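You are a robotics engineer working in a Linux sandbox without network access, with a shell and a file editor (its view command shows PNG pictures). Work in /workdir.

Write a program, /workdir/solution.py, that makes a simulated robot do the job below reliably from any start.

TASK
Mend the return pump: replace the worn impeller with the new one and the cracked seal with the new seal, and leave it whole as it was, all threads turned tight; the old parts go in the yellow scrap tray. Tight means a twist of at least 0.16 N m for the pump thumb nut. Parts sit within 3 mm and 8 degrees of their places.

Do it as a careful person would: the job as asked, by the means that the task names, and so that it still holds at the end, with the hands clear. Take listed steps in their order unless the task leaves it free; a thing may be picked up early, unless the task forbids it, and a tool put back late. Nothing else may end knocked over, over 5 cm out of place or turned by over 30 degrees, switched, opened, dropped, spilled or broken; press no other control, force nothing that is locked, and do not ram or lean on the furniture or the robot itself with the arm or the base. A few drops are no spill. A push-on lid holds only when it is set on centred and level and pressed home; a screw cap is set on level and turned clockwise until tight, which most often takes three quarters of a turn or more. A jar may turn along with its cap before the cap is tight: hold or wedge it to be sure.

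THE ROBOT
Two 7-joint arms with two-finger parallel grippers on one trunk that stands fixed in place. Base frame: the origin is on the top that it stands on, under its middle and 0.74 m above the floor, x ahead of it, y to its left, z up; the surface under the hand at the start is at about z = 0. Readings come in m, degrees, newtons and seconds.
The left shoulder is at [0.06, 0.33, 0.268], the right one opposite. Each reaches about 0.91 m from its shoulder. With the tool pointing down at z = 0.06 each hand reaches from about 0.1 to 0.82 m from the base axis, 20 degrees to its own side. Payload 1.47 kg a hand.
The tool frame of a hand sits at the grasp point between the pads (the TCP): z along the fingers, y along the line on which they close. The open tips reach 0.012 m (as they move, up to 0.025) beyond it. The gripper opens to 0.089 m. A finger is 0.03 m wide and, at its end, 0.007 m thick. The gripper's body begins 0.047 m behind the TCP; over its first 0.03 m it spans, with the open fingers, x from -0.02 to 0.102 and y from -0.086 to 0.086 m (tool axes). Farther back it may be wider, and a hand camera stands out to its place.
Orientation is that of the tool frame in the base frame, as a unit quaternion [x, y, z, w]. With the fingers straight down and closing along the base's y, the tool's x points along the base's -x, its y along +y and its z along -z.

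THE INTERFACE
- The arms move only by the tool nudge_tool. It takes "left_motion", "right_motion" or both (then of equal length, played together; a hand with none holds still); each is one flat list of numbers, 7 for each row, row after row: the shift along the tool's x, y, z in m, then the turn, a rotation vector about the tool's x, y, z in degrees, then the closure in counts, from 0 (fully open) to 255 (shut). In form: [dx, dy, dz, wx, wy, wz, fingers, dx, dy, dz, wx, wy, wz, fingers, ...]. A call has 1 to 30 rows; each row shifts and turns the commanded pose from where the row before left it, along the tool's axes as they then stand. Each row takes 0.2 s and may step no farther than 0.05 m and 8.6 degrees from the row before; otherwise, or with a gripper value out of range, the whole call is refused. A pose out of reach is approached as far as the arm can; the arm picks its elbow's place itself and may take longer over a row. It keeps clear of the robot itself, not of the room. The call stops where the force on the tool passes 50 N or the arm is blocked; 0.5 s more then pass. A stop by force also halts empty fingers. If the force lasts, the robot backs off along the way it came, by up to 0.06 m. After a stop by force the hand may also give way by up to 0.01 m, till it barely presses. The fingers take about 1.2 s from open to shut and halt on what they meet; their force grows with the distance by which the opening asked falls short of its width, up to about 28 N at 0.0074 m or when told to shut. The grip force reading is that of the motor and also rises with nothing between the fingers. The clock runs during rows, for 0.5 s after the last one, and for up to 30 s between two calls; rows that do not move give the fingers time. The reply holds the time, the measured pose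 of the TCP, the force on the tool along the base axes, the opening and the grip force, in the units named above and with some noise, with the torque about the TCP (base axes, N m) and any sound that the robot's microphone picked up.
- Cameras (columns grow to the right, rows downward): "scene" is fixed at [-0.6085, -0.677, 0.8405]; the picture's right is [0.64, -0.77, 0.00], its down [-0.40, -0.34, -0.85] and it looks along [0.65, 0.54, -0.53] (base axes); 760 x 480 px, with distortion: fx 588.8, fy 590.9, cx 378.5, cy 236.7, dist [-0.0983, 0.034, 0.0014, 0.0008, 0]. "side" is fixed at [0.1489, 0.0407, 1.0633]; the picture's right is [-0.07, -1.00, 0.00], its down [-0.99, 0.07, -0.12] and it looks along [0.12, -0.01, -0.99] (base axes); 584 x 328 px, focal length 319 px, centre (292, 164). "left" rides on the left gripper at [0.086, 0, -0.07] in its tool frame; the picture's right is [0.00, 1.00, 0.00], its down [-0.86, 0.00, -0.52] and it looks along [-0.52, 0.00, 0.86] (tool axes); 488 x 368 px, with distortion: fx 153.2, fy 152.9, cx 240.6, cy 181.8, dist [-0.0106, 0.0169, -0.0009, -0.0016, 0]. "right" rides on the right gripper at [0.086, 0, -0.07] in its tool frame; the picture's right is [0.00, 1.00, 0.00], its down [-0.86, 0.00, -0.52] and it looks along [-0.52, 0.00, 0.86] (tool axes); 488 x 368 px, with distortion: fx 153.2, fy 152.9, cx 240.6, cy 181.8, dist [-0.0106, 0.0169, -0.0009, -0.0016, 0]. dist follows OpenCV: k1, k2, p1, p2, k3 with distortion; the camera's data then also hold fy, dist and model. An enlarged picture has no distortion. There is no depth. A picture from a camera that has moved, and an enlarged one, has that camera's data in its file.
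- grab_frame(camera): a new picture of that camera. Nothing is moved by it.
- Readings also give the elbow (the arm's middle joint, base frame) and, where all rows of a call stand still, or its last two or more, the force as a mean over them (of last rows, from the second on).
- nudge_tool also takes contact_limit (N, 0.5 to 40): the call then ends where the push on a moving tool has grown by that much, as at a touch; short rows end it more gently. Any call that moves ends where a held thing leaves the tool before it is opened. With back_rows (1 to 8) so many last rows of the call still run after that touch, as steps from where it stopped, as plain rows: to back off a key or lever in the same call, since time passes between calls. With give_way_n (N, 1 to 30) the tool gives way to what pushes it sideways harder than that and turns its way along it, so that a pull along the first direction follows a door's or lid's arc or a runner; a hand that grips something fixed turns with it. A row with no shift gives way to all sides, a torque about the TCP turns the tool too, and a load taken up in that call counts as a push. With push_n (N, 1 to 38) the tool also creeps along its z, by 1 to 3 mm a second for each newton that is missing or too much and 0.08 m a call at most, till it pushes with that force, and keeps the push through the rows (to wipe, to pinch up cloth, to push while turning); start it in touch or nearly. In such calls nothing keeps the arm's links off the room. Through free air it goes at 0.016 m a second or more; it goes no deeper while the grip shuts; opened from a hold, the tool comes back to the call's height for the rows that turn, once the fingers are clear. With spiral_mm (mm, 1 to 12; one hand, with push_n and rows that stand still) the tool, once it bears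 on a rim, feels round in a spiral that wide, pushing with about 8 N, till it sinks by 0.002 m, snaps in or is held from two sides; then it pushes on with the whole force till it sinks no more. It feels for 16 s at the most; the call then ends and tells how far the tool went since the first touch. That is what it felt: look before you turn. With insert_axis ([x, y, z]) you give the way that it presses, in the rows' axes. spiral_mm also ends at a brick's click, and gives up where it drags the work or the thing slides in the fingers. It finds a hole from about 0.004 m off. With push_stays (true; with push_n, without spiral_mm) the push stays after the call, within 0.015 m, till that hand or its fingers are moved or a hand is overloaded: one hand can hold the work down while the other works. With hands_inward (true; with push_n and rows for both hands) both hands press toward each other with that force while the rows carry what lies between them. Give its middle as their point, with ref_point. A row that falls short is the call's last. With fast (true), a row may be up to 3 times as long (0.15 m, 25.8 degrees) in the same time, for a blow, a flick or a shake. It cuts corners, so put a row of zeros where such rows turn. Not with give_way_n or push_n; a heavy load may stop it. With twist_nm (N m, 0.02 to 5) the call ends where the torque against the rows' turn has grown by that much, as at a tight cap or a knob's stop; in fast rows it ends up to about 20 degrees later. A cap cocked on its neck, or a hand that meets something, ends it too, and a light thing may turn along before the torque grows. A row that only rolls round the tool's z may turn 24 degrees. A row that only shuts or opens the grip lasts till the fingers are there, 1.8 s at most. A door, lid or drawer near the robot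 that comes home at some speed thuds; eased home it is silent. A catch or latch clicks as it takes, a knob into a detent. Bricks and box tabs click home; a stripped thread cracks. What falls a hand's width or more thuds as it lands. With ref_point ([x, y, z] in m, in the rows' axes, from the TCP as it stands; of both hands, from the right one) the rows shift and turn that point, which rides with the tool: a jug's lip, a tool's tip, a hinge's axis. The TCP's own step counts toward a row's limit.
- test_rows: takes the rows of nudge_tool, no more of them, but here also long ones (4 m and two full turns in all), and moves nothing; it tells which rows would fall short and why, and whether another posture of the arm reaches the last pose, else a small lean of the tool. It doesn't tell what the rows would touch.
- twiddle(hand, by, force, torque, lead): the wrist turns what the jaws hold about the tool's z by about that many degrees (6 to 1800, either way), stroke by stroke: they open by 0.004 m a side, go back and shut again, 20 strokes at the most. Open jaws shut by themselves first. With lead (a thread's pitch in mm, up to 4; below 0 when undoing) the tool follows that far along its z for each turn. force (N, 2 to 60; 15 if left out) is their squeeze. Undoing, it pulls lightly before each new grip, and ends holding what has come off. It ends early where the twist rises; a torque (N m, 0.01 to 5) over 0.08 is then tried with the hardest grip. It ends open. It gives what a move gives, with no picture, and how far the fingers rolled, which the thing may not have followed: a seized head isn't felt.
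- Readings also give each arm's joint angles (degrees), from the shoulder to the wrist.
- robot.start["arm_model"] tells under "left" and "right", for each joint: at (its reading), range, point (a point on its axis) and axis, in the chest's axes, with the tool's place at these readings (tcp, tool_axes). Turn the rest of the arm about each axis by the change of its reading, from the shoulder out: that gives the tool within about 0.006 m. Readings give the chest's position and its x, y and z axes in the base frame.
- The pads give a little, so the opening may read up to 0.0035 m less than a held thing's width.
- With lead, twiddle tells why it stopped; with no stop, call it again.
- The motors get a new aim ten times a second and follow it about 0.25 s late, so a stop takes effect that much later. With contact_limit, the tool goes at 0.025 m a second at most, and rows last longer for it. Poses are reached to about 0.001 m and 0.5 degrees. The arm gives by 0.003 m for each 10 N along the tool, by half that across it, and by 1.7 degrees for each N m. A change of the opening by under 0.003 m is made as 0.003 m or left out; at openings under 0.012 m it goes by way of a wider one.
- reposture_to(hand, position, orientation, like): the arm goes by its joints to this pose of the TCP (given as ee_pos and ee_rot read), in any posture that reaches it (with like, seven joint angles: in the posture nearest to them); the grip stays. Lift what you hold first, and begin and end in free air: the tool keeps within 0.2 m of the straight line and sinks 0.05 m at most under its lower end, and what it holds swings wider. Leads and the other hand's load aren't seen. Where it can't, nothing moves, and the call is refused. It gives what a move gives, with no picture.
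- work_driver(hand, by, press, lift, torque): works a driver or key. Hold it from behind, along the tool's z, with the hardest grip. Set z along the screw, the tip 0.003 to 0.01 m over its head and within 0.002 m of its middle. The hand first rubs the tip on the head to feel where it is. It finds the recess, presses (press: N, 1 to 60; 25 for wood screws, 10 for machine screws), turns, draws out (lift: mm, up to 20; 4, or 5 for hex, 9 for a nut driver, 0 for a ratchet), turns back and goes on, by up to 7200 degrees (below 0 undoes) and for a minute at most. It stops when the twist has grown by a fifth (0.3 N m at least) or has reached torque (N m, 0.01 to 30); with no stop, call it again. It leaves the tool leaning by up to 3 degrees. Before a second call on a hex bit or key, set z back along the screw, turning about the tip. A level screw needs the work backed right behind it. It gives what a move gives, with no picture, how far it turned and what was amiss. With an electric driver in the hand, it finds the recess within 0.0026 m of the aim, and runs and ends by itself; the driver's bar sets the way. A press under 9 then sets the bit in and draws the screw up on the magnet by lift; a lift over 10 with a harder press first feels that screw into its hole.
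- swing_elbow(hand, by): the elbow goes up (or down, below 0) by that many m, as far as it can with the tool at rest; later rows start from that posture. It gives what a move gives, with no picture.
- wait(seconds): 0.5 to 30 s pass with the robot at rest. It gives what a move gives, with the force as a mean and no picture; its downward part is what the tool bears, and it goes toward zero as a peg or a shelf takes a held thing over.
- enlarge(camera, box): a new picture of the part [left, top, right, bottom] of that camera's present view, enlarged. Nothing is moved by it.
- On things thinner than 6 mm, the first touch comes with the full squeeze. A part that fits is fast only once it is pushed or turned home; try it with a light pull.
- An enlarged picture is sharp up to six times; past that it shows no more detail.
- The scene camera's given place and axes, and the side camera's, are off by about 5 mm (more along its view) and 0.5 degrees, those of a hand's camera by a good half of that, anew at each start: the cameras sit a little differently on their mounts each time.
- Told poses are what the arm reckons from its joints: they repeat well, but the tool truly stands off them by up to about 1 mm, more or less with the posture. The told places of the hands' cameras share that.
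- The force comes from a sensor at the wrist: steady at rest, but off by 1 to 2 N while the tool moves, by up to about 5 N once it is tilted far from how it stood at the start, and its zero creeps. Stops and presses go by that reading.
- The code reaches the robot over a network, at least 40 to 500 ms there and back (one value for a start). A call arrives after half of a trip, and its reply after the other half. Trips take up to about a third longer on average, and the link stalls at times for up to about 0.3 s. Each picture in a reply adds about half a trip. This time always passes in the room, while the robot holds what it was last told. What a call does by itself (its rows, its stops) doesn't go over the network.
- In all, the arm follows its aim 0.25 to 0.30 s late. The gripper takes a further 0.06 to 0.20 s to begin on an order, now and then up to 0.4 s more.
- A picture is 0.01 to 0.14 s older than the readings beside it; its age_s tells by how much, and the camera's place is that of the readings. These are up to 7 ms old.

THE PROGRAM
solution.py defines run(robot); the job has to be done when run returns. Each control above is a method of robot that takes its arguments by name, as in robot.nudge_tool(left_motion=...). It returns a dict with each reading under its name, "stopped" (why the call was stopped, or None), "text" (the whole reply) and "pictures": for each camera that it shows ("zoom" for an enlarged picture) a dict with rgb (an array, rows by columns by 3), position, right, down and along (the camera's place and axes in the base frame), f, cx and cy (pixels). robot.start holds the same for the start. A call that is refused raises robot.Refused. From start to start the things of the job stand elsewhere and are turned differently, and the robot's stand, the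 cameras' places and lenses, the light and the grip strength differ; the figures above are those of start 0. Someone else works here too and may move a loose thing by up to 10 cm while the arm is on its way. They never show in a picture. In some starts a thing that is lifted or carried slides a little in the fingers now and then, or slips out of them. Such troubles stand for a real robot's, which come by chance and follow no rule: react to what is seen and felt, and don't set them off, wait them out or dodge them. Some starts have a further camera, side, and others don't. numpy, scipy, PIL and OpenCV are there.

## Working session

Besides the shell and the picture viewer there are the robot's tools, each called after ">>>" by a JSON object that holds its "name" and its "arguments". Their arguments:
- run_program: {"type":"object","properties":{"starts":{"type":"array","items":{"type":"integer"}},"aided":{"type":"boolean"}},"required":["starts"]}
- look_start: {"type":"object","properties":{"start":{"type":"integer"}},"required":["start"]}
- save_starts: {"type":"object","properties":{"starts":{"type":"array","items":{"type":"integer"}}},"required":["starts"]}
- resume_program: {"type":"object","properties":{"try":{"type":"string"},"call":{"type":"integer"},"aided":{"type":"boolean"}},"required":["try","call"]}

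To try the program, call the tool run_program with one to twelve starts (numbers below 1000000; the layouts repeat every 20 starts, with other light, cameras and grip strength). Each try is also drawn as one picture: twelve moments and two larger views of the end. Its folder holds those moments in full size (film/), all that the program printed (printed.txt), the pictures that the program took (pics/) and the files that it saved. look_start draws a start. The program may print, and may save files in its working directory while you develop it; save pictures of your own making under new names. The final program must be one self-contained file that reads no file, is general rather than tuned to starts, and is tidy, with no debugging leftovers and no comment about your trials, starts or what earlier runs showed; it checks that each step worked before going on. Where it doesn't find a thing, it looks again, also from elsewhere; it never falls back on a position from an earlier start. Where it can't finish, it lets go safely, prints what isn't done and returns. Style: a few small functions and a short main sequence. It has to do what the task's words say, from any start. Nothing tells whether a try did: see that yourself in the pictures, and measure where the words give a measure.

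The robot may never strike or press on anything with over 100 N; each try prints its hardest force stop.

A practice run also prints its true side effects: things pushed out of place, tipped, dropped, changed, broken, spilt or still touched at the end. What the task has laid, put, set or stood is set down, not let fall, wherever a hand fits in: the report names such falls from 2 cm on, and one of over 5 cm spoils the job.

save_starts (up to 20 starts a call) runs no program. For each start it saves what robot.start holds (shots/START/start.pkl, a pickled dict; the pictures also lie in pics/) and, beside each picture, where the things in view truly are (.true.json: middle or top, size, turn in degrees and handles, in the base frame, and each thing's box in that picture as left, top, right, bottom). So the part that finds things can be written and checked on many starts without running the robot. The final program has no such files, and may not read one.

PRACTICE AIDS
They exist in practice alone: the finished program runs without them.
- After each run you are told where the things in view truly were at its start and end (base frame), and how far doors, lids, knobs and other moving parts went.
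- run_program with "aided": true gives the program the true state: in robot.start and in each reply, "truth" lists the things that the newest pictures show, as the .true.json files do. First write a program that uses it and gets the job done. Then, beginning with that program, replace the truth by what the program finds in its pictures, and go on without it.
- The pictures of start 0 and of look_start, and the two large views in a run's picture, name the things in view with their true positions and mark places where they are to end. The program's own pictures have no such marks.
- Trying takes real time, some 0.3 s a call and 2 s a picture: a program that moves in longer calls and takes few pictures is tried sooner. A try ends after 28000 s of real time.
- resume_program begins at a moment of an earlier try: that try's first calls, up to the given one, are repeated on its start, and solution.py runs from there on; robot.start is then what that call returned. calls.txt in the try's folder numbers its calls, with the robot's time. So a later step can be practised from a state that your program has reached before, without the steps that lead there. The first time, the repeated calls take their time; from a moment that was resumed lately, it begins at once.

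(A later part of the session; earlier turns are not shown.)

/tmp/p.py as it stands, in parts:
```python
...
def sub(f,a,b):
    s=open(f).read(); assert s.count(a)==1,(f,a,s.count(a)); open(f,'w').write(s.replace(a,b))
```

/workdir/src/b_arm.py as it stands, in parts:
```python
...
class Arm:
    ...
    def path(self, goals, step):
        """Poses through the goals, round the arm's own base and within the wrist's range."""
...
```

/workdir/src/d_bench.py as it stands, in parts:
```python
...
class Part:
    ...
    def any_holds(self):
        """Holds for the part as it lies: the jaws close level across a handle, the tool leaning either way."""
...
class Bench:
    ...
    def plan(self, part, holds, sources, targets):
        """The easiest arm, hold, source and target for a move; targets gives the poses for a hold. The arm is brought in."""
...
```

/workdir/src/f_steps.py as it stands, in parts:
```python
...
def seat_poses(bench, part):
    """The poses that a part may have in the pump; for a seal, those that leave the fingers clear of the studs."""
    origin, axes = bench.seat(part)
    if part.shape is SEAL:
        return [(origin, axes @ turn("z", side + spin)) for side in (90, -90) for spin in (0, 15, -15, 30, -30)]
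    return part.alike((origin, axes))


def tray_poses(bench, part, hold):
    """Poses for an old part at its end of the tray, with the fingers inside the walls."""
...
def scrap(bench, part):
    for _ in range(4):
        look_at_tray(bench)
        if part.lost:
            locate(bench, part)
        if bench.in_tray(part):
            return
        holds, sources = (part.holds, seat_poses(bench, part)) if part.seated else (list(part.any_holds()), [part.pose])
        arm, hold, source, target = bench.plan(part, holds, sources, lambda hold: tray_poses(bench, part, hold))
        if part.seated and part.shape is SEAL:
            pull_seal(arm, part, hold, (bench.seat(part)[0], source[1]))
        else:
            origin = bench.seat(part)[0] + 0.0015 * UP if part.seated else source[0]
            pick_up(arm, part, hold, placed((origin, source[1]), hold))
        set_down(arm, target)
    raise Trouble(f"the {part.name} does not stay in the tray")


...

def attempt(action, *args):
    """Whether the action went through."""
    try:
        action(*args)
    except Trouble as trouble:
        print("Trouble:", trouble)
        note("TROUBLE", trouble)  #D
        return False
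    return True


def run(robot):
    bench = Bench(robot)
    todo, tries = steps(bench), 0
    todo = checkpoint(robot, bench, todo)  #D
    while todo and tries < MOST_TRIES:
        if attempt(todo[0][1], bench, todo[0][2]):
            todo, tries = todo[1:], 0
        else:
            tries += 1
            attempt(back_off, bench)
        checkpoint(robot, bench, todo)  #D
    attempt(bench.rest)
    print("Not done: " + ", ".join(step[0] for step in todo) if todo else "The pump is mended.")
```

```bash
cd /workdir; cat src/d_bench.py src/e_find.py
```

```text
# ---------------------------------------------------------------- the parts

# The tool's pose in a part's own axes, the width that it grips and the opening that it comes with.
Hold = namedtuple("Hold", "tcp axes width opening")


def hold_at(tips, lean, yaw, width, opening):
    axes = turn("y", lean) @ pointing_down(yaw)
    return Hold(np.array(tips) - TIP_REACH * axes[:, 2], axes, width, opening)


NUT_HOLDS = [hold_at([0, 0, -0.0115], 0, 0, 0.024, 0.031)]
COVER_HOLDS = [hold_at([0, 0, 0.008], 0, yaw, 0.03, 0.044) for yaw in (90, -90)]
IMPELLER_HOLDS = [hold_at([0, 0, -0.0125 + abs(lean) * 0.0002], lean, 0, 0.037, 0.05) for lean in (0, 15, -15, 28, -28)]
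SEAL_HOLDS = [hold_at([0.021, 0, -0.0013], 7, yaw, 0.009, 0.018) for yaw in (90, -90)]

# Where a fallen part can be taken: round pieces of it (middle, axis, width), in its own axes.
NUT_HANDLES = [((0, 0, -0.0055), UP, 0.024)]
IMPELLER_HANDLES = [((0, 0, -0.007), UP, 0.037)]
COVER_HANDLES = [((0, 0, 0.015), UP, 0.03), ((0, -0.047, -0.012), toward(90), 0.018),
                 ((0.048, 0, -0.013), UP, 0.018), ((-0.048, 0, -0.013), UP, 0.018)]
SEAL_HANDLES = [(0.022 * toward(angle), toward(angle + 90), 0.008) for angle in range(0, 360, 30)]


FINGER_POINTS = 42


@cache
def outline(gap):
    """Points on the outside of the fingers, then of the gripper's body and the wrist, in the tool's axes."""
    fingers = [(x, side * (gap / 2 + thick), z) for x in (-0.015, 0, 0.015) for side in (-1, 1)
               for thick, z in ((0, 0.025), (0.007, 0.025), (0, 0.012), (0.013, 0.012), (0, -0.005), (0.016, -0.005), (0.035, -0.03))]
    body = [(x, y, -0.047) for x in np.linspace(-0.03, 0.11, 8) for y in np.linspace(-0.07, 0.07, 7)]
    wrist = [0.05 * toward(angle) - z * UP for angle in range(0, 360, 60) for z in (0.1, 0.18, WRIST_LENGTH)]
    return np.array(fingers + body + wrist)


class Part:
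    """A part of the pump. It has no pose while it is carried; while it is lost, its pose is a guess."""

    def __init__(self, name, shape, holds, handles, see=None):
        self.name, self.shape, self.holds, self.handles, self.see = name, shape, holds, handles, see
        self.pose, self.seated, self.lost, self.tried = None, False, False, []

    def middle(self):
        return self.pose[0] + self.pose[1] @ self.shape.middle

    def bounds(self):
        """An upright cylinder round the part: middle, radius and top."""
        points = (self.shape.rim - self.shape.middle) @ self.pose[1].T
        return self.middle(), np.hypot(points[:, 0], points[:, 1]).max(), self.middle()[2] + points[:, 2].max()

    def stands(self):
        return tilt_of(self.pose[1]) < 1

    def place(self, pose):
        """Note a measured pose; a part that is all but upright is taken to be so."""
        origin, axes = pose
        if self.shape is SEAL and axes[2, 2] < 0:
            axes = axes @ turn("x", 180)
        self.pose, self.lost = (origin, turn("z", heading(axes[:, 0])) if tilt_of(axes) < 7 else axes), False

    def alike(self, pose):
        """The poses that are the same as this one for the part."""
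        return [(pose[0], pose[1] @ turn("z", spin)) for spin in range(0, 1 if self.shape is COVER else 360, 15)]

    def any_holds(self):
        """Holds for the part as it lies: the jaws close level across a handle, the tool leaning either way."""
        origin, axes = self.pose
        for (middle, axis, width), lean in product(self.handles, range(-30, 61, 15)):
            axis, opening = axes @ axis, width + 0.014
            for yaw in heading(axis) + np.arange(0, 360, 180 if abs(axis[2]) < 0.96 else 30):
                tool = pointing_down(yaw) @ turn("y", lean)
                tips = origin + axes @ middle + 0.007 * tool[:, 2]
                tips[2] = max(tips[2], 0.001 + 0.015 * abs(tool[2, 0]))
                hold = Hold(axes.T @ (tips - TIP_REACH * tool[:, 2] - origin), axes.T @ tool, width, opening)
                if self.shape is SEAL:
                    fits = lean == 0 and abs(axis[2]) < 0.2 and tips[2] > origin[2] - 0.009
                else:
                    fits = self.shape.distance(hold.tcp + outline(opening) @ hold.axes.T).min() > 0.002
                if fits:
                    yield hold

    def rightings(self, hold):
        """Axes that the part may be turned to in this hold: upright, or as near as turning about the jaws gets it."""
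        turned = [self.pose[1] @ rotmat(np.radians(angle) * hold.axes[:, 1]) for angle in range(-90, 91, 15)]
        return [np.eye(3)] + sorted(turned, key=tilt_of)[:3]


# ---------------------------------------------------------------- the workplace

class Bench:
    """Both arms and what is known of the table. One arm works while the other one rests."""

    def __init__(self, robot):
        self.arms = [Arm(robot, side) for side in SHOULDERS]
        self.nuts = [Part("thumb nut", NUT, NUT_HOLDS, NUT_HANDLES, see_nut) for _ in range(2)]
        self.cover = Part("cover", COVER, COVER_HOLDS, COVER_HANDLES, see_ears)
        self.new_impeller = Part("new impeller", IMPELLER, IMPELLER_HOLDS, IMPELLER_HANDLES, see_impeller)
        self.old_impeller = Part("worn impeller", IMPELLER, IMPELLER_HOLDS, IMPELLER_HANDLES)
        self.new_seal = Part("new seal", SEAL, SEAL_HOLDS, SEAL_HANDLES, see_seal)
        self.old_seal = Part("cracked seal", SEAL, SEAL_HOLDS, SEAL_HANDLES)
        self.parts = [*self.nuts, self.cover, self.old_impeller, self.old_seal, self.new_impeller, self.new_seal]
        self.survey = self.heights = self.studs = self.tray = self.tray_along = None
        self.cover_turn = 0

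    def pump(self, z):
        return at(self.studs.mean(axis=0), z)

    def seat(self, part):
        """The part's pose in the pump, as the arm at work has measured it."""
        axes = turn("z", heading(self.studs[1] - self.studs[0]) + self.cover_turn)
        if part in self.nuts:
            return self.studs[self.nuts.index(part)], axes
        return self.pump({COVER: EAR_TOP, IMPELLER: IMPELLER_TOP, SEAL: SEAL_SEAT}[part.shape]), axes

    def over_tray(self, p):
        return (abs((p - self.tray) @ turn("z", heading(self.tray_along)))[:2] < TRAY_HALF - 0.007).all()

    def in_tray(self, part):
        return self.over_tray(part.middle()) and part.middle()[2] - part.shape.depth(part.pose[1]) < 0.016

    def able(self):
        return [arm for arm in self.arms if arm.studs is not None] or self.arms

    def handiest(self, p):
        return min(self.able(), key=lambda arm: abs(apart(p, arm.shoulder) - 0.49))

    def rest(self, but=None):
        for arm in self.arms * 2:
            if arm is not but:
                arm.rest()

    def use(self, arm, p=None):
        """Bring this arm in high over the pump, or over p, in an easy posture."""
        self.rest(but=arm)
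        if arm.studs is not None:
            self.studs = arm.studs
        arm.rise(SURVEY_Z - 0.04)
        if not arm.jump(arm.over(arm.upright(self.pump(0) if p is None else p), SURVEY_Z, 0.36)):
            raise Trouble(f"the {arm.side} arm cannot come to the work")
        return arm

    def look_round(self, stations):
        """Survey the table with each hand camera; stations are (x, y, yaw) for the right arm."""
        views = []
        for arm in self.arms[::-1]:
            self.rest(but=arm)
            arm.rise(SURVEY_Z - 0.04)
            arm.fingers(FULL_GAP)
            for x, y, yaw in stations:
                if arm.jump((np.array([x, y * arm.sign, SURVEY_Z]), pointing_down(yaw * arm.sign))):
                    views.append(arm.look())
        return Survey(views, stations)

    def loose(self, but):
        return [part.bounds() for part in self.parts if not (part.pose is None or part.seated or part.lost or part is but)]

    def obstacles(self, but):
        """Upright cylinders (middle, radius, top) that the gripper should keep clear of."""
        closed = self.cover.seated
        found = ROBOT_POSTS + [(self.pump(0), 0.036, 0.133 if closed else 0.083), (self.pump(0), 0.08, 0.03)]
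        found += [(stud, 0.013 if closed else 0.005, NUT_TOP if closed else STUD_TOP) for stud in self.studs]
        return found + self.loose(but) + ([(self.tray, 0.09, TRAY_RIM)] if but.see else [])

    def headroom(self, pose, gap):
        """How far the gripper stays over the tall things on the table."""
        points = pose[0] + outline(gap) @ pose[1].T
        return (points[:, 2] - self.survey.value_at(self.heights, points)).min()

    def crowding(self, pose, hold, obstacles):
        """0 for a pose with room round the gripper, more the closer it comes to things."""
        points = pose[0] + outline(hold.opening) @ pose[1].T
        gaps = [np.maximum(np.hypot(*(points[:, :2] - middle[:2]).T) - radius, points[:, 2] - top).min()
                for middle, radius, top in obstacles]
        gaps += [self.headroom(pose, hold.opening) + 0.01, points[FINGER_POINTS:, 2].min()]
        return float(np.sum(np.maximum(1 - np.array(gaps) / 0.02, 0) ** 2))

    def free_spots(self, part, most=2):
        """Places for putting a part by on the bare table, handy to the pump."""
        survey, pump = self.survey, self.pump(0)
        points, room = survey.points[::3, ::3], survey.room[::3, ::3] - part.shape.radius
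        for middle, radius, top in self.obstacles(part) + [(self.tray, 0.09, TRAY_RIM)]:
            keep_off = radius + min(0.5 * top, 0.06) + part.shape.radius
            room = np.minimum(room, np.linalg.norm(points - at(middle, 0), axis=-1) - keep_off)
        way = np.array([survey.value_at(self.heights, pump + t * (points - pump)) for t in np.linspace(0, 1, 40)])
        reach = np.linalg.norm(points - at(self.handiest(pump).shoulder, 0), axis=-1)
        score = 8 * np.minimum(room, 0.04) - np.linalg.norm(points - pump, axis=-1) - 2 * np.maximum(abs(reach - 0.48) - 0.12, 0)
        fit = (room > 0.012) & (way.max(axis=0) == 0) & (points[..., 0] > 0.1)
        return peaks(np.where(fit, score, -9), points, -8, 0.05, most)

    def parking(self, part, stances=(np.eye(3),), spots=None):
        """Poses for a part on the bare table, or on these spots, at every heading."""
        return [part.shape.lying(spot, turn("z", h) @ axes)
                for spot in spots or self.free_spots(part) for axes in stances for h in range(0, 360, 15)]

    def ranked(self, arm, part, hold, poses, upright):
        """The best of a part's poses for this arm and hold, with their costs."""
        def cost(pose, tool):
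            again = sum(np.linalg.norm(tool[0] - p) + 0.02 * np.linalg.norm(rotvec(tool[1].T @ axes)) < 0.01 for p, axes in part.tried)
            return (arm.strain(tool) + 5 * (1 + tool[1][2, 2]) + self.crowding(tool, hold, obstacles) + 2 * again
                    + upright * tilt_of(pose[1]) / 5)

        obstacles, tools = self.obstacles(part), [placed(pose, hold) for pose in poses]
        return sorted(((cost(pose, tool), pose) for pose, tool in zip(poses, tools) if arm.strain(tool) < np.inf),
                      key=lambda option: option[0])[:8]

    def plan(self, part, holds, sources, targets):
        """The easiest arm, hold, source and target for a move; targets gives the poses for a hold. The arm is brought in."""
        plans = []
        for arm, hold in product(self.able(), holds):
            picks = self.ranked(arm, part, hold, sources, False)
            puts = self.ranked(arm, part, hold, targets(hold), part.see is not None) if picks else []
            plans += [(cost + more, arm, hold, source, target) for (cost, source), (more, target) in product(picks, puts)]
        present, reached = None, {}
        for cost, arm, hold, *ends in sorted(plans, key=lambda plan: plan[0]):
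            keys = [(id(arm), id(hold), id(end)) for end in ends]
            for key, end in zip(keys, ends):
                if key not in reached and all(reached.get(k, True) for k in keys):
                    present = arm if arm is present else self.use(arm)
                    reached[key] = arm.can_reach([arm.over(placed(end, hold)), placed(end, hold)], hold.opening)
            if all(reached.get(key) for key in keys):
                present = arm if arm is present else self.use(arm)
                note("plan", part.name, arm.side, round(cost, 2), "tests", len(reached), [(placed(e, hold)[0].round(3).tolist(), round(arm.wrist_of(placed(e, hold))[1]), round(tilt_of(-placed(e, hold)[1])), round(tilt_of(e[1])), round(self.crowding(placed(e, hold), hold, self.obstacles(part)), 2)) for e in ends])  #D
                return arm, hold, *ends
        raise Trouble(f"neither arm has a way to move the {part.name}")


# ---------------------------------------------------------------- finding things

def find_pump(bench):
    """The tops of the two thumb nuts, or None."""
    for guess in bench.survey.pumps():
        arm = bench.use(bench.handiest(guess), guess)
        nuts = find_hole_pair(arm.look(guess, 0.09), guess, 0.08, NUT_HOLE)
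        if nuts is not None:
            return nuts
    return None


def find_everything(bench):
    for stations in SURVEYS:
        bench.survey = bench.look_round(stations)
        found = [next(iter(bench.survey.patches(*patch)), None) for patch in (SEAL_PATCH, IMPELLER_PATCH, TRAY_PATCH)]
        bench.studs = find_pump(bench)
        note("found", found, bench.studs)  #D
        if all(place is not None for place in found + [bench.studs]):
            bench.new_seal.pose, bench.new_impeller.pose = (found[0], np.eye(3)), (at(found[1], IMPELLER_HEIGHT), np.eye(3))
            bench.tray, bench.tray_along = found[2], found[2] - bench.pump(0)
            bench.heights = bench.survey.heights(zip([bench.pump(0)] + found, (0.12, 0.15, 0.06, 0.13)))
            return
    raise Trouble("the pump, the spares or the tray are not to be seen")


def calibrate(bench, arm):
    """Look at the nuts from all round: this tells the studs' places and the camera's mount. Returns the views."""
    bench.use(arm)
    middle, sights = bench.pump(NUT_TOP), []
    for roll, z in ((0, SURVEY_Z), (-110, 0.2), (-40, 0.175), (40, 0.175), (110, 0.2)):
        pose = arm.over(arm.upright(middle, roll), z, 0.3)
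        if arm.can_reach([pose]):
            arm.go(pose)
            view = arm.look(middle, 0.07)
            nuts = find_hole_pair(view, middle, 0.075, NUT_HOLE)
            if nuts is not None:
                sights.append((view, view.pixels(np.array(sorted(nuts, key=lambda p: apart(p, bench.studs[0]))))))

    def misses(x):
        arm.mount[:], studs = x[:6], x[6:].reshape(2, 2)
        seen = np.array([view.on_level(pixels, NUT_TOP)[:, :2] for view, pixels in sights])
        return np.r_[(seen - studs).ravel() / 0.0002, x[:3] / 0.003, x[3:6] / 0.005, (apart(*studs) - STUD_SPAN) / 0.0001]

    if len(sights) >= 3:
        fit = least_squares(misses, np.r_[np.zeros(6), bench.studs[:, :2].ravel()], x_scale=0.001, loss="soft_l1")
        note("calibrated", arm.side, len(sights), (fit.x * 1000).round(1), abs(fit.fun).max().round(1))  #D
        if np.sum(abs(misses(fit.x)) > 4) <= 2 * (len(sights) > 3):
            arm.studs = bench.studs = np.c_[fit.x[6:].reshape(2, 2), [NUT_TOP] * 2]
            return [view for view, _ in sights]
    arm.mount[:] = 0
    return []


def get_ready(bench):
    find_everything(bench)
    views = [view for arm in bench.arms for view in calibrate(bench, arm)]
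    if not views:
        raise Trouble("the pump cannot be measured")
    origin, axes = bench.seat(bench.cover)
    sides = sum(COVER.match(v, v.edges(2), np.array([origin] * 2), axes @ turn("z", [[0], [180]])) for v in views)
    note("outlet", sides / len(views), heading(axes[:, 0]))  #D
    bench.cover_turn += 180 * int(np.argmax(sides))
    for part in (*bench.nuts, bench.cover, bench.old_impeller, bench.old_seal):
        part.pose, part.seated = bench.seat(part), True


def look_at_tray(bench):
    arm = bench.use(bench.handiest(bench.tray), bench.tray)
    for roll, z in ((0, SURVEY_Z), (-120, 0.26), (120, 0.26)):
        pose = arm.over(arm.upright(bench.tray, roll), z, 0.36)
        if arm.can_reach([pose]):
            arm.go(pose)
            seen = see_tray(arm.look(bench.tray, 0.2), bench.tray, 0.12)
            note("tray", seen)  #D
            if seen is not None:
                bench.tray, along = seen[0], toward(seen[1])
                bench.tray_along = along if along @ bench.tray_along > 0 else -along
                return
    raise Trouble("the tray is not to be seen")


def sight(bench, arm, part, reaches=(0.03, 0.13)):
    """Look for an upright part where it was, then farther round; notes its pose and tells how far that changed."""
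    (before, axes), part.lost = part.pose, True
    for half in reaches:
        seen = part.see(arm.look(before, half + part.shape.radius), before, half)
        if seen is not None and seen.ndim == 2:
            axes, seen = turn("z", wrap(heading(seen[1] - seen[0]) - heading(axes[:, 0]), 180)) @ axes, seen.mean(axis=0)
        note("sight", part.name, half, None if seen is None else ((seen - before) * 1000).round(1))  #D
        if seen is not None and (apart(seen, before) < 0.015 or all(apart(seen, p) > r for p, r, _ in bench.obstacles(part))):
            part.place((seen, axes))
            return apart(seen, before)
    raise Trouble(f"the {part.name} is not to be seen where it was")


def look_closely(bench, part, guess):
    """Fit a part's shape to pictures from all round a place; returns how well it fits, and the pose."""
    arm, views = bench.use(bench.handiest(guess), guess), []
    arm.fingers(FULL_GAP)
    poses = [arm.over(arm.upright(guess, roll), max(TRAVEL_Z, guess[2] + 0.11), 0.3) for roll in (0, -60, -120, 60, 120)]
    tight = min(bench.headroom(pose, FULL_GAP) for pose in poses) < 0.03
    for pose in (poses[2], poses[0], poses[4]):
        pose = arm.over(pose, 0.3, 0.3) if tight else pose
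        if arm.can_reach([pose]):
            arm.go(pose)
            views.append(arm.look(guess, part.shape.radius + 0.04))
    views = [view for view in views if view.shows(guess)]
    pose, score = part.shape.fit(views, guess) if views else (None, 0)
    note("fit", part.name, "guess", guess.round(3), len(views), "score %.2f" % score, pose and ((pose[0] + pose[1] @ part.shape.middle).round(3), round(tilt_of(pose[1]))))  #D
    return score, pose


def locate(bench, part):
    """Find a lost part, however it lies: where it should be, else wherever something new has turned up."""
    score, pose = look_closely(bench, part, part.middle())
    if score < CLEAR_FIT:
        known = [(p, radius + 0.012) for p, radius, _ in ROBOT_POSTS + bench.loose(part)]
        guesses = bench.look_round(bench.survey.stations).arrivals(bench.survey, min(part.shape.radius + 0.003, 0.04), known)
        for guess in guesses[:3] + [bench.pump(0.125 if bench.cover.seated else 0.095)]:
            if score < CLEAR_FIT:
                score, pose = max((score, pose), look_closely(bench, part, guess), key=lambda fit: fit[0])
    if score < FAIR_FIT:
        raise Trouble(f"the {part.name} is nowhere to be seen")
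    part.place(pose)
    offset = pose[0] - bench.seat(part)[0]
    part.seated = part.seated and part.stands() and np.hypot(*offset[:2]) < 0.0035 and abs(offset[2]) < 0.009
```

```bash
cd /workdir; cat src/c_see.py src/c_shape.py; cat build.sh resume.sh lg; ls runs | tail -5; cat /tmp/p.py
```

```text
# ---------------------------------------------------------------- pictures

class View:
    """A hand camera's picture. mount is how far that camera sits off its told place."""

    def __init__(self, picture, mount):
        self.rgb = picture["rgb"].astype(np.float32)
        self.f, self.centre = picture["f"], np.array([picture["cx"], picture["cy"]])
        self.place, self.mount = np.array(picture["position"], float), mount
        self.axes = rotmat(rotvec(np.transpose([picture[k] for k in ("right", "down", "along")])))
        self.light = np.log(self.rgb.mean(axis=2) + 8)

    def camera(self):
        return self.place + self.axes @ self.mount[:3], self.axes @ rotmat(self.mount[3:])

    def pixels(self, points):
        place, axes = self.camera()
        local = (points - place) @ axes
        return self.centre + self.f * local[..., :2] / np.maximum(local[..., 2:], 1e-3)

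    def on_level(self, pixel, z):
        place, axes = self.camera()
        ray = (pixel - self.centre) / self.f @ axes[:, :2].T + axes[:, 2]
        return place + ray * (z - place[2]) / ray[..., 2:]

    def sample(self, image, points):
        uv = self.pixels(points).astype(np.float32)
        return cv2.remap(image, uv[..., 0], uv[..., 1], cv2.INTER_LINEAR, None, cv2.BORDER_REPLICATE)

    def rescaled(self, p, ratio):
        """Where a thing seen at p is, if it is truly ratio times as large."""
        return self.camera()[0] + (p - self.camera()[0]) * ratio

    def covers(self, points):
        uv = self.pixels(points)
        return (uv > 1).all(-1) & (uv < np.array(self.light.shape[::-1]) - 2).all(-1)

    def shows(self, points):
        """Which points lie in the picture and not behind the open gripper."""
        x, y = np.moveaxis((self.pixels(points) - self.centre) / self.f, -1, 0)
        finger = (y > 0.13) & (abs(x) > 0.36) & (abs(x) < 0.42 + 1.7 * y)
        return self.covers(points) & ~finger & (y < 0.78)

    def slope(self):
        return np.hypot(*np.gradient(cv2.GaussianBlur(self.light, (0, 0), 1.0)))

    def new_edges(self, before):
        """1 where this picture has an edge and an earlier one from the same place has none."""
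        pixels = np.moveaxis(np.indices(self.light.shape)[::-1], 0, -1)
        old = before.sample(cv2.dilate(before.slope(), np.ones((3, 3))), self.on_level(pixels, 0))
        return np.clip((self.slope() - old) / 0.025 - 0.3, 0, 1)

    def edges(self, blur):
        """The way that the edges run at each pixel, as the cosine and sine of twice its angle."""
        gy, gx = np.gradient(cv2.GaussianBlur(np.log(self.rgb + 8), (0, 0), 1.2), axis=(0, 1))
        doubled = np.stack([gx * gx - gy * gy, 2 * gx * gy], axis=-1).sum(axis=2)
        return cv2.GaussianBlur(doubled / ((gx * gx + gy * gy).sum(axis=2, keepdims=True) + 0.001), (0, 0), blur)

    def coloured(self, colour):
        r, g, b = np.moveaxis(np.log(cv2.GaussianBlur(self.rgb, (0, 0), 0.7) + 6), 2, 0)
        margin = {"red": np.minimum(r - g, r - b) - 0.6,
                  "blue": np.minimum(b - r - 0.4, b - g - 0.15),
                  "yellow": np.minimum(g - b - 0.8, 0.55 - (r - g))}[colour]
        return np.clip(0.5 + margin * 4, 0, 1)


def grid(middle, half, step):
    """Points on a level square; the first index runs along x, the second along y."""
    ticks = np.arange(-round(half / step), round(half / step) + 1) * step
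    x, y = np.meshgrid(ticks, ticks, indexing="ij")
    return middle + np.stack([x, y, 0 * x], axis=-1)


def band(inner, outer, step):
    """A kernel that averages over a ring."""
    size = np.linalg.norm(grid(np.zeros(3), outer + step, step), axis=-1)
    kernel = np.clip((outer - size) / step + 0.5, 0, 1) * np.clip((size - inner) / step + 0.5 + (inner == 0), 0, 1)
    return (kernel / kernel.sum()).astype(np.float32)


def mean_over(image, inner, outer, step):
    return cv2.filter2D(image.astype(np.float32), -1, band(inner, outer, step))


def peaks(score, points, least, spacing, most=8):
    """The best places of a score map, best first."""
    found, score = [], score.copy()
    while len(found) < most and score.max() > least:
        found.append(points[np.unravel_index(score.argmax(), score.shape)])
        score[np.linalg.norm(points - found[-1], axis=-1) < spacing] = -np.inf
    return found


def hole_score(view, points, radius):
    """About 1 at the middle of a dark round hole of this radius, whatever the light."""
    step = points[1, 0, 0] - points[0, 0, 0]
    light = cv2.GaussianBlur(view.sample(view.light, points), (0, 0), max(1, 0.0003 / step))
    slope = np.array(np.gradient(light, step))
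    slope /= np.hypot(*slope) + 30
    kernel = band(radius - 0.0004, radius + 0.0004, step)
    out = grid(np.zeros(3), step * (len(kernel) // 2), step) / radius
    return sum(cv2.filter2D(slope[k], -1, (kernel * out[..., k]).astype(np.float32)) for k in (0, 1))


SPOKES = np.array([toward(angle) for angle in range(0, 360, 6)])


def circle_through(points, clear, middle, radius):
    """Middle and radius of the level circle through the clear points, and the share that fits."""
    def miss(c):
        return (np.linalg.norm(points[:, :2] - c[:2], axis=1) - c[2]) * clear / 0.0001

    c = np.r_[middle[:2], radius]
    for width in (5, 1.5):
        c = least_squares(miss, c, loss="cauchy", f_scale=width, x_scale=0.001).x
    return at(c, middle[2]), c[2], float(np.mean(clear & (abs(miss(c)) < 3)))


def fit_circle(view, middle, radius, reach):
    """The level circle near this one where it gets lighter outward."""
    ticks = np.linspace(radius - reach, radius + reach, 81)
    light = np.exp(view.sample(view.light, middle + SPOKES[:, None] * ticks[:, None]))
    rise = np.gradient(cv2.GaussianBlur(light, (0, 1), 0.00015 / (reach / 40)), axis=1)
    clear = rise.max(axis=1) > 0.25 * np.percentile(rise.max(axis=1), 70)
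    return circle_through(middle + SPOKES * ticks[rise.argmax(axis=1)][:, None], clear, middle, radius)


def find_holes(view, middle, half, radius):
    """Middles of the dark round holes of this radius in even faces on the level of middle, nearest first."""
    points = grid(middle, half, 0.0004)
    found = []
    for guess in peaks(hole_score(view, points, radius) * view.covers(points), points, 0.45, 0.01):
        centre, size, share = fit_circle(view, guess, radius, 0.0012)
        face = view.sample(view.light, centre + SPOKES[None] * 1.8 * radius)
        if share > 0.55 and abs(size / radius - 1) < 0.2 and np.ptp(np.percentile(face, [5, 95])) < 0.5:
            found.append(centre)
    return sorted(found, key=lambda p: apart(p, middle))


def find_hole_pair(view, middle, half, radius):
    """Two holes as far apart as the studs, or None."""
    holes = find_holes(view, middle, half, radius)
    pairs = [(p, q) for i, p in enumerate(holes) for q in holes[:i] if abs(apart(p, q) / STUD_SPAN - 1) < 0.08]
    return np.array(min(pairs, key=lambda pair: apart(sum(pair) / 2, middle))) if pairs else None


def patch_near(view, colour, middle, half, inner, outer, least):
    """Where a ring or disc near middle has most of this colour, or None."""
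    points = grid(middle, half + outer, 0.001)
    mask = view.sample(view.coloured(colour), points) * view.covers(points)
    return next(iter(peaks(mean_over(mask, inner, outer, 0.001), points, least, outer, 1)), None)


def see_seal(view, guess, half):
    """The middle of the red ring; its size tells its height."""
    middle = patch_near(view, "red", guess, half, 0.02, 0.028, 0.25)
    ticks, red = np.linspace(0.012, 0.036, 97), view.coloured("red")
    for _ in range(3):
        if middle is None:
            return None
        runs = view.sample(red, middle + SPOKES[:, None] * ticks[:, None])
        width = runs.sum(axis=1) * (ticks[1] - ticks[0])
        line = middle + SPOKES * (runs @ ticks / (runs.sum(axis=1) + 1e-6))[:, None]
        middle, radius, share = circle_through(line, (width > 0.005) & (width < 0.012), middle, SEAL_RADIUS)
        middle = view.rescaled(middle, SEAL_RADIUS / radius) if 0.015 < radius < 0.035 else None
    return middle if share > 0.4 else None


def fit_star(view, guess, half):
    """The hub of an impeller's eight vanes on the level of guess, and how clearly they show."""
    step = 0.0004
    points = grid(guess, half + 0.02, step)
    light = cv2.GaussianBlur(view.sample(np.log(view.rgb.max(axis=2) + 8), points), (0, 0), 1)
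    x, y, _ = np.moveaxis(grid(np.zeros(3), 0.018, step), -1, 0)
    size, scores = np.hypot(x, y), []
    for phase in range(0, 45, 3):
        off = size * np.sin(np.radians(wrap(np.degrees(np.arctan2(y, x)) - phase, 45))) / 0.0012
        ridge = (1 - off ** 2) * np.exp(-off ** 2 / 2)
        inside = (size > 0.006) & (size < 0.017)
        kernel = (ridge - ridge[inside].mean()) * inside
        scores.append(cv2.filter2D(light, -1, (kernel / abs(kernel).sum()).astype(np.float32)))
    score = np.max(scores, axis=0) * (np.linalg.norm(points - guess, axis=-1) < half)
    weight = np.maximum(score - 0.9 * score.max(), 0)
    return np.tensordot(weight, points, 2) / (weight.sum() + 1e-12), float(score.max())


def see_impeller(view, guess, half):
    """The hub of the blue impeller, if it stands upright."""
    middle = patch_near(view, "blue", guess - 0.006 * UP, half, 0, 0.018, 0.3)
    if middle is None:
        return None
    hub, clearness = fit_star(view, at(middle, guess[2]), 0.012)
    note("star", hub, clearness)  #D
    return hub if clearness > 0.14 else None


def see_nut(view, guess, half):
    """The hole in the top of a nut."""
    return next(iter(find_holes(view, guess, half, NUT_HOLE)), None)


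def see_ears(view, guess, half):
    """The holes in the cover's ears; their distance tells their height."""
    ears = find_hole_pair(view, guess, half + STUD_SPAN / 2, EAR_HOLE)
    return None if ears is None else view.rescaled(ears, STUD_SPAN / apart(*ears))


def see_tray(view, guess, half):
    """The middle of the yellow tray's rim and the heading of its long side."""
    points = grid(at(guess, TRAY_RIM), half + 0.1, 0.001)
    mask = (view.sample(view.coloured("yellow"), points) * view.covers(points) > 0.5).astype(np.uint8)
    outlines = cv2.findContours(cv2.morphologyEx(mask, cv2.MORPH_OPEN, np.ones((3, 3))),
                                cv2.RETR_EXTERNAL, cv2.CHAIN_APPROX_NONE)[0]
    if not outlines:
        return None
    (j, i), sides, angle = cv2.minAreaRect(max(outlines, key=cv2.contourArea))
    if np.abs(np.sort(sides)[::-1] * 0.001 - 2 * TRAY_HALF).max() > 0.02:
        return None
    return points[0, 0] + 0.001 * np.array([i, j, 0]), (90 if sides[0] > sides[1] else 0) - angle


class Survey:
    """What wide views from above tell of the table: where things are and where it is free."""

    STEP = 0.004

    def __init__(self, views, stations):
        self.views, self.stations = views, stations
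        self.points = grid(np.array([0.45, 0.0, 0.0]), 0.56, self.STEP)
        seen = np.array([v.shows(self.points) for v in views])
        edges = np.array([self.busy(v) for v in views])
        self.robot = self.near([(p, radius) for p, radius, _ in ROBOT_POSTS])
        self.clutter = ((edges & seen).sum(axis=0) > (~edges & seen).sum(axis=0)) & ~self.robot
        self.room = self.distance_to(self.clutter | self.robot | ~seen.any(axis=0))

    def near(self, discs):
        return np.any([np.linalg.norm(self.points - at(p, 0), axis=-1) < radius for p, radius in discs], axis=0)

    def distance_to(self, mask):
        return cv2.distanceTransform((~mask).astype(np.uint8), cv2.DIST_L2, 5) * self.STEP

    def closed(self, mask, radius):
        disc = (band(0, radius, self.STEP) > 0).astype(np.uint8)
        return cv2.morphologyEx(mask.astype(np.uint8), cv2.MORPH_CLOSE, disc) > 0

    def busy(self, view):
        return self.closed(view.sample(view.slope(), self.points) > 0.028, 0.026)

    def heights(self, known):
        """A bound on the height of the clutter outside the known discs: wide things may be tall."""
        return np.minimum(1.3 * self.distance_to(~self.closed(self.clutter & ~self.near(known), 0.04)), 0.27)

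    def value_at(self, image, points):
        cells = np.clip(np.round((points - self.points[0, 0]) / self.STEP).astype(int), 0, len(image) - 1)
        return image[cells[..., 0], cells[..., 1]]

    def merged(self, measure, z):
        """The mean of a measure over the views, on the level z."""
        points = self.points + z * UP
        seen = np.array([v.shows(points) for v in self.views])
        values = np.array([v.sample(measure(v), points) for v in self.views])
        return (values * seen).sum(axis=0) / (seen.sum(axis=0) + 0.5)

    def patches(self, colour, z, inner, outer, least):
        """Where a ring or disc at height z has this colour, best first."""
        score = mean_over(self.merged(lambda v: v.coloured(colour), z), inner, outer, self.STEP)
        return peaks(score * ~self.robot, self.points + z * UP, least, 2 * outer + 0.02, 3)

    def pumps(self):
        """Places with two light nuts to either side of something dark, best first."""
        light = self.merged(lambda v: v.light - np.median(v.light[:200]), NUT_TOP)
        spot, cells = mean_over(light, 0, 0.012, self.STEP), np.moveaxis(np.indices(light.shape), 0, -1)
        nut = spot - mean_over(light, 0.016, 0.024, self.STEP)
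        shifts = [toward(angle)[:2] * STUD_SPAN / 2 / self.STEP for angle in range(0, 180, 5)]
        pair = np.max([np.minimum(*[map_coordinates(nut, np.moveaxis(cells + sign * shift, -1, 0), order=1)
                                    for sign in (1, -1)]) for shift in shifts], axis=0)
        score = np.minimum(pair, -mean_over(light, 0, 0.024, self.STEP))
        return peaks(score * ~self.robot, self.points + NUT_TOP * UP, 0.1, 0.06, 5)

    def arrivals(self, earlier, radius, known):
        """Where a thing of this radius has turned up since an earlier survey, outside the known discs; best first."""
        fresh = {view: view.new_edges(min(earlier.views, key=lambda v: np.linalg.norm(v.place - view.place)))
                 for view in self.views}
        levels, unknown = np.array([0.008, 0.02, 0.035]), ~self.near(known)
        score = np.array([mean_over(self.merged(fresh.get, z) ** 2 * unknown, 0, radius, self.STEP) for z in levels])
        return peaks(score.max(axis=0), self.points + levels[score.argmax(axis=0)][..., None] * UP, 0.01, radius + 0.02, 5)


# ---------------------------------------------------------------- parts in any pose

class Shape:
    """A part made of cylinders (end, end, radius; in mm) in its own axes. A radius below 0 is a bore."""

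    EYES = 0.27 * unit(np.random.default_rng(0).normal(size=(800, 3)))

    def __init__(self, *cylinders):
        self.cylinders = [(np.array(a) / 1000, np.array(b) / 1000, r / 1000) for a, b, r in cylinders]
        rims, sides = [], []
        for a, b, r in self.cylinders:
            axis = unit(b - a)
            for angle in np.linspace(0, 2 * np.pi, int(abs(r) * 1200) + 4, endpoint=False):
                out = rotmat(angle * axis) @ unit(np.cross(axis, [1, 0, 0]))
                rims += [(end + abs(r) * out + 0 * self.EYES, np.cross(axis, out)) for end in (a, b)]
            stations = np.linspace(a, b, 2 * int(np.linalg.norm(b - a) / 0.004) * (r > 0) + 1)[1::2]
            sides += [(p + side * unit(np.cross(axis, self.EYES - p)), axis) for p in stations for side in (r, -r)]
        self.rim = np.array([points[0] for points, _ in rims])
        self.middle, self.radius = (self.rim.min(axis=0) + self.rim.max(axis=0)) / 2, np.ptp(self.rim, axis=0).max() / 2
        self.contours = np.stack([points for points, _ in rims + sides], axis=1).astype(np.float32)
        self.along = np.float32([along for _, along in rims + sides])
        rays = unit(self.EYES[:, None] - self.contours)
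        self.visible = np.all([self.distance(self.contours + way * rays) > -0.0003
                               for way in np.geomspace(0.002, 0.05, 8)], axis=0)

    def distance(self, points):
        """How far these points, in the part's axes, are outside it."""
        return np.min([np.maximum(np.linalg.norm(np.cross(points - a, unit(b - a)), axis=-1) - r,
                                  abs((points - (a + b) / 2) @ unit(b - a)) - np.linalg.norm(b - a) / 2)
                       for a, b, r in self.cylinders if r > 0], axis=0)

    def depth(self, axes):
        """How far the part reaches down from its middle when it is turned like this."""
        return -(axes[..., 2, :] @ (self.rim - self.middle).T).min(axis=-1)

    def lying(self, spot, axes):
        """The pose of the part when it rests on this spot, turned like this."""
        return spot + self.depth(axes) * UP - axes @ self.middle, axes

    def match(self, view, edges, places, axes):
        """How well the part's edges lie along those of a picture, for each of these poses."""
        eye, camera = view.camera()
        eyes, turned = np.float32(np.einsum("hi,hij->hj", eye - places, axes)), np.float32(axes.swapaxes(1, 2) @ camera)
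        nearest = np.argmax(eyes @ self.EYES.T, axis=1)
        x, y, z = np.moveaxis((self.contours[nearest] - eyes[:, None]) @ turned, 2, 0)
        dx, dy, dz = np.moveaxis(self.along @ turned, 2, 0)
        dx, dy = dx - dz * x / z, dy - dz * y / z
        found = cv2.remap(edges, np.float32(view.centre[0] + view.f * x / z), np.float32(view.centre[1] + view.f * y / z),
                          cv2.INTER_LINEAR)
        agree = (found[..., 0] * (dy * dy - dx * dx) - found[..., 1] * 2 * dx * dy) / (dx * dx + dy * dy + 1e-6)
        return np.average(agree, axis=1, weights=self.visible[nearest])

    def fit(self, views, guess):
        """The pose with its middle near guess that suits the views best, and how well it does."""
        rng = np.random.default_rng(0)
        axes = Rotation.random(30000 * len(self.cylinders), random_state=0).as_matrix()
        middles = guess + rng.uniform([-1, -1, -0.7], 1, (len(axes), 3)) * min(0.01 + 0.6 * self.radius, 0.026)
        for blur in np.geomspace(0.0008 + 0.05 * self.radius, 0.0004, 14):
            middles[:, 2] = np.maximum(middles[:, 2], self.depth(axes) - 0.001)
            places, score = middles - axes @ self.middle, 0
            for view in views:
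                edges = view.edges(blur * view.f / np.linalg.norm(view.place - guess))
                score += np.concatenate([self.match(view, edges, places[i:i + 500], axes[i:i + 500])
                                         for i in range(0, len(axes), 500)]) / len(views)
            best = np.argsort(-score)[:max(40, len(score) // 14)]
            result = (places[best[0]], axes[best[0]]), float(score[best[0]])
            shake = rng.normal(size=(2, len(best), 8, 3)) * (np.arange(8) > 0)[:, None] * blur * 0.8
            middles = (middles[best, None] + shake[0]).reshape(-1, 3)
            axes = rotmat(shake[1].reshape(-1, 3) / (0.8 * self.radius)) @ np.repeat(axes[best], 8, axis=0)
        return result


NUT = Shape(((0, 0, -11), (0, 0, 0), 12), ((0, 0, -17), (0, 0, -11), 8), ((0, 0, -17), (0, 0, 0), -3.3))
IMPELLER = Shape(((0, 0, -13.5), (0, 0, 0), 18.8), ((0, 0, -52), (0, 0, -13.5), 10))
SEAL = Shape(((0, 0, -2.5), (0, 0, 2.5), 27), ((0, 0, -2.5), (0, 0, 2.5), -21))
COVER = Shape(((0, 0, -26), (0, 0, 0.5), 28.5), ((0, 0, 0.5), (0, 0, 24), 15), ((0, 0, -26), (0, 0, -6), -21.5),
              ((0, -55, -12), (0, -28, -12), 9), ((48, 0, -26), (48, 0, 0), 9), ((-48, 0, -26), (-48, 0, 0), 9))
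#!/bin/bash
cd /workdir
if [ "$1" = final ]; then cat src/[a-h]_*.py | grep -v '#D$' > solution.py; else cat src/[a-h]_*.py $1 src/z_dev.py > solution.py; fi
python3 -m py_compile solution.py && wc -l solution.py
#!/bin/bash
# resume.sh run call [extra source]
cd /workdir; (echo "_RESUME = '$(cat runs/$1/state_$2.txt)'"; cat $3 /dev/null) > /tmp/res.py; ./build.sh /tmp/res.py
#!/bin/bash
# lg run : tail before the exception
f=/workdir/runs/$1/log.txt; n=$(grep -n "^# EXC" $f | head -1 | cut -d: -f1); [ -z "$n" ] && n=$(wc -l < $f)
head -$n $f | tail -${2:-12} | sed 's/the force on the tool changed by as much as was asked/TOUCH/; s/; the commanded pose is now the measured one//; s/stopped in row//; s/(right hand)//; s/(left hand)//' | cut -c1-${3:-240}
029_start8
029_start9
030_start1
030_start4
030_start8
import re
def sub(f,a,b):
    s=open(f).read(); assert s.count(a)==1,(f,a,s.count(a)); open(f,'w').write(s.replace(a,b))
```

```bash
cd /workdir; python3 - <<'E'
import sys; sys.path.insert(0,'/tmp')
from p import sub
f='src/f_steps.py'
sub(f,'''        holds, sources = (part.holds, seat_poses(bench, part)) if part.seated else (list(part.any_holds()), [part.pose])
        arm, hold, source, target = bench.plan(part, holds, sources, lambda hold: tray_poses(bench, part, hold))''',
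'''        ways, sources = (part.holds, seat_poses(bench, part)) if part.seated else (list(part.any_holds()), [part.pose])
        arm, hold, source, target = bench.plan(part, ways, sources, lambda hold: tray_poses(bench, part, hold))''')
sub(f,'''def attempt(action, *args):
    """Whether the action went through."""
    try:
        action(*args)
    except Trouble as trouble:''','''def attempt(robot, action, *args):
    """Whether the action went through."""
    try:
        action(*args)
    except (Trouble, robot.Refused) as trouble:''')
sub(f,'if attempt(todo[0][1], bench, todo[0][2]):','if attempt(robot, todo[0][1], bench, todo[0][2]):')
sub(f,'attempt(back_off, bench)','attempt(robot, back_off, bench)')
sub(f,'attempt(bench.rest)','attempt(robot, bench.rest)')
E
./build.sh; nproc; free -g | head -2
```

```text
1459 solution.py
2
               total        used        free      shared  buff/cache   available
Mem:               3           0           3           0           0           3
```

>>> {"name": "run_program", "arguments": {"starts": [0,1,4], "aided": true}}

```text
start 0: the program ran to its end; ended at 427 s after 312 calls; force stops 0; side effects: none; picture: runs/031_start0/film.png
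truly, at the start (base frame, m): new seal middle [0.273, -0.354, 0.02], turned -78.0 degrees; new impeller middle [0.27, -0.054, 0.026], turned -58.0 degrees; pump cover middle [0.197, -0.03, 0.108], turned -90.0 degrees; pump thumb nut middle [0.21, 0.018, 0.118], turned -90.0 degrees; pump thumb nut middle [0.21, -0.078, 0.118], turned -90.0 degrees; svc scrap top [0.188, 0.192, 0.004], turned -54.0 degrees; pump leaflet middle [0.561, 0.042, 0.133], turned -99.0 degrees; spares board middle [0.264, -0.315, 0.016], turned -78.0 degrees
truly, at the end (base frame, m): new seal middle [0.273, -0.354, 0.02], turned -78.0 degrees; new impeller middle [0.27, -0.054, 0.026], turned -58.0 degrees; pump cover middle [0.382, 0.147, 0.025], turned -150.0 degrees; pump thumb nut middle [0.333, 0.052, 0.009], turned 167.0 degrees; pump thumb nut middle [0.322, -0.14, 0.009], turned -179.0 degrees; worn impeller middle [0.167, 0.221, 0.03], turned -134.0 degrees; cracked seal middle [0.21, -0.03, 0.081], turned -90.0 degrees; svc scrap top [0.188, 0.192, 0.004], turned -54.0 degrees
Trouble: the right arm cannot come to the work
Trouble: the right arm cannot come to the work
Trouble: the right arm cannot come to the work
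Trouble: the right arm cannot come to the work
Trouble: the right arm cannot come to the work
Not done: scrap the worn impeller, scrap the cracked seal, fit the new seal, fit the new impeller, fit the cover, tighten the first nut, tighten the second nut

start 1: the program ran to its end; ended at 699 s after 459 calls; force stops 0; side effects: none; picture: runs/031_start1/film.png
truly, at the start (base frame, m): new seal middle [0.309, -0.259, 0.02], turned -97.0 degrees; new impeller middle [0.35, 0.09, 0.026], turned 89.0 degrees; pump cover middle [0.197, 0.07, 0.108], turned -90.0 degrees; pump thumb nut middle [0.21, 0.118, 0.118], turned -90.0 degrees; pump thumb nut middle [0.21, 0.022, 0.118], turned -90.0 degrees; svc scrap top [0.276, 0.318, 0.004], turned -128.0 degrees; pump leaflet middle [0.573, -0.006, 0.133], turned -95.0 degrees; yellow scrap tray middle [0.276, 0.318, 0.015], turned -128.0 degrees; spares board middle [0.313, -0.219, 0.016], turned -97.0 degrees
truly, at the end (base frame, m): new seal middle [0.309, -0.259, 0.02], turned -97.0 degrees; new impeller middle [0.35, 0.09, 0.026], turned 89.0 degrees; pump cover middle [0.455, -0.32, 0.025], turned -74.0 degrees; pump thumb nut middle [0.407, 0.004, 0.009], turned -174.0 degrees; pump thumb nut middle [0.335, -0.006, 0.009], turned 160.0 degrees; worn impeller middle [0.3, 0.352, 0.03], turned -105.0 degrees; cracked seal middle [0.21, 0.07, 0.081], turned -90.0 degrees; svc scrap top [0.276, 0.318, 0.004], turned -128.0 degrees
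Trouble: something is in the way of the fingers at the worn impeller
Trouble: something is in the way of the fingers at the worn impeller
Trouble: something is in the way of the fingers at the worn impeller
Trouble: something is in the way of the fingers at the worn impeller
Trouble: something is in the way of the fingers at the worn impeller
Not done: scrap the worn impeller, scrap the cracked seal, fit the new seal, fit the new impeller, fit the cover, tighten the first nut, tighten the second nut

start 4: the program ran to its end; ended at 845 s after 545 calls; force stops 0; side effects: none; picture: runs/031_start4/film.png
truly, at the start (base frame, m): new seal middle [0.189, -0.268, 0.02], turned -117.0 degrees; new impeller middle [0.236, 0.048, 0.026], turned 102.0 degrees; pump cover middle [0.147, 0.07, 0.108], turned -90.0 degrees; pump thumb nut middle [0.16, 0.118, 0.118], turned -90.0 degrees; pump thumb nut middle [0.16, 0.022, 0.118], turned -90.0 degrees; svc scrap top [0.221, 0.317, 0.004], turned -69.0 degrees; pump leaflet middle [0.476, 0.083, 0.133], turned -87.0 degrees; yellow scrap tray middle [0.221, 0.317, 0.015], turned -69.0 degrees
truly, at the end (base frame, m): new impeller middle [0.16, 0.07, 0.07], turned 176.0 degrees; pump cover middle [0.147, 0.07, 0.108], turned -90.0 degrees; pump thumb nut middle [0.16, 0.118, 0.118], turned 61.0 degrees; pump thumb nut middle [0.16, 0.022, 0.118], turned -58.0 degrees; worn impeller middle [0.21, 0.356, 0.03], turned -91.0 degrees; cracked seal middle [0.237, 0.282, 0.007], turned -75.0 degrees; svc scrap top [0.221, 0.317, 0.004], turned -69.0 degrees
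The pump is mended.
```

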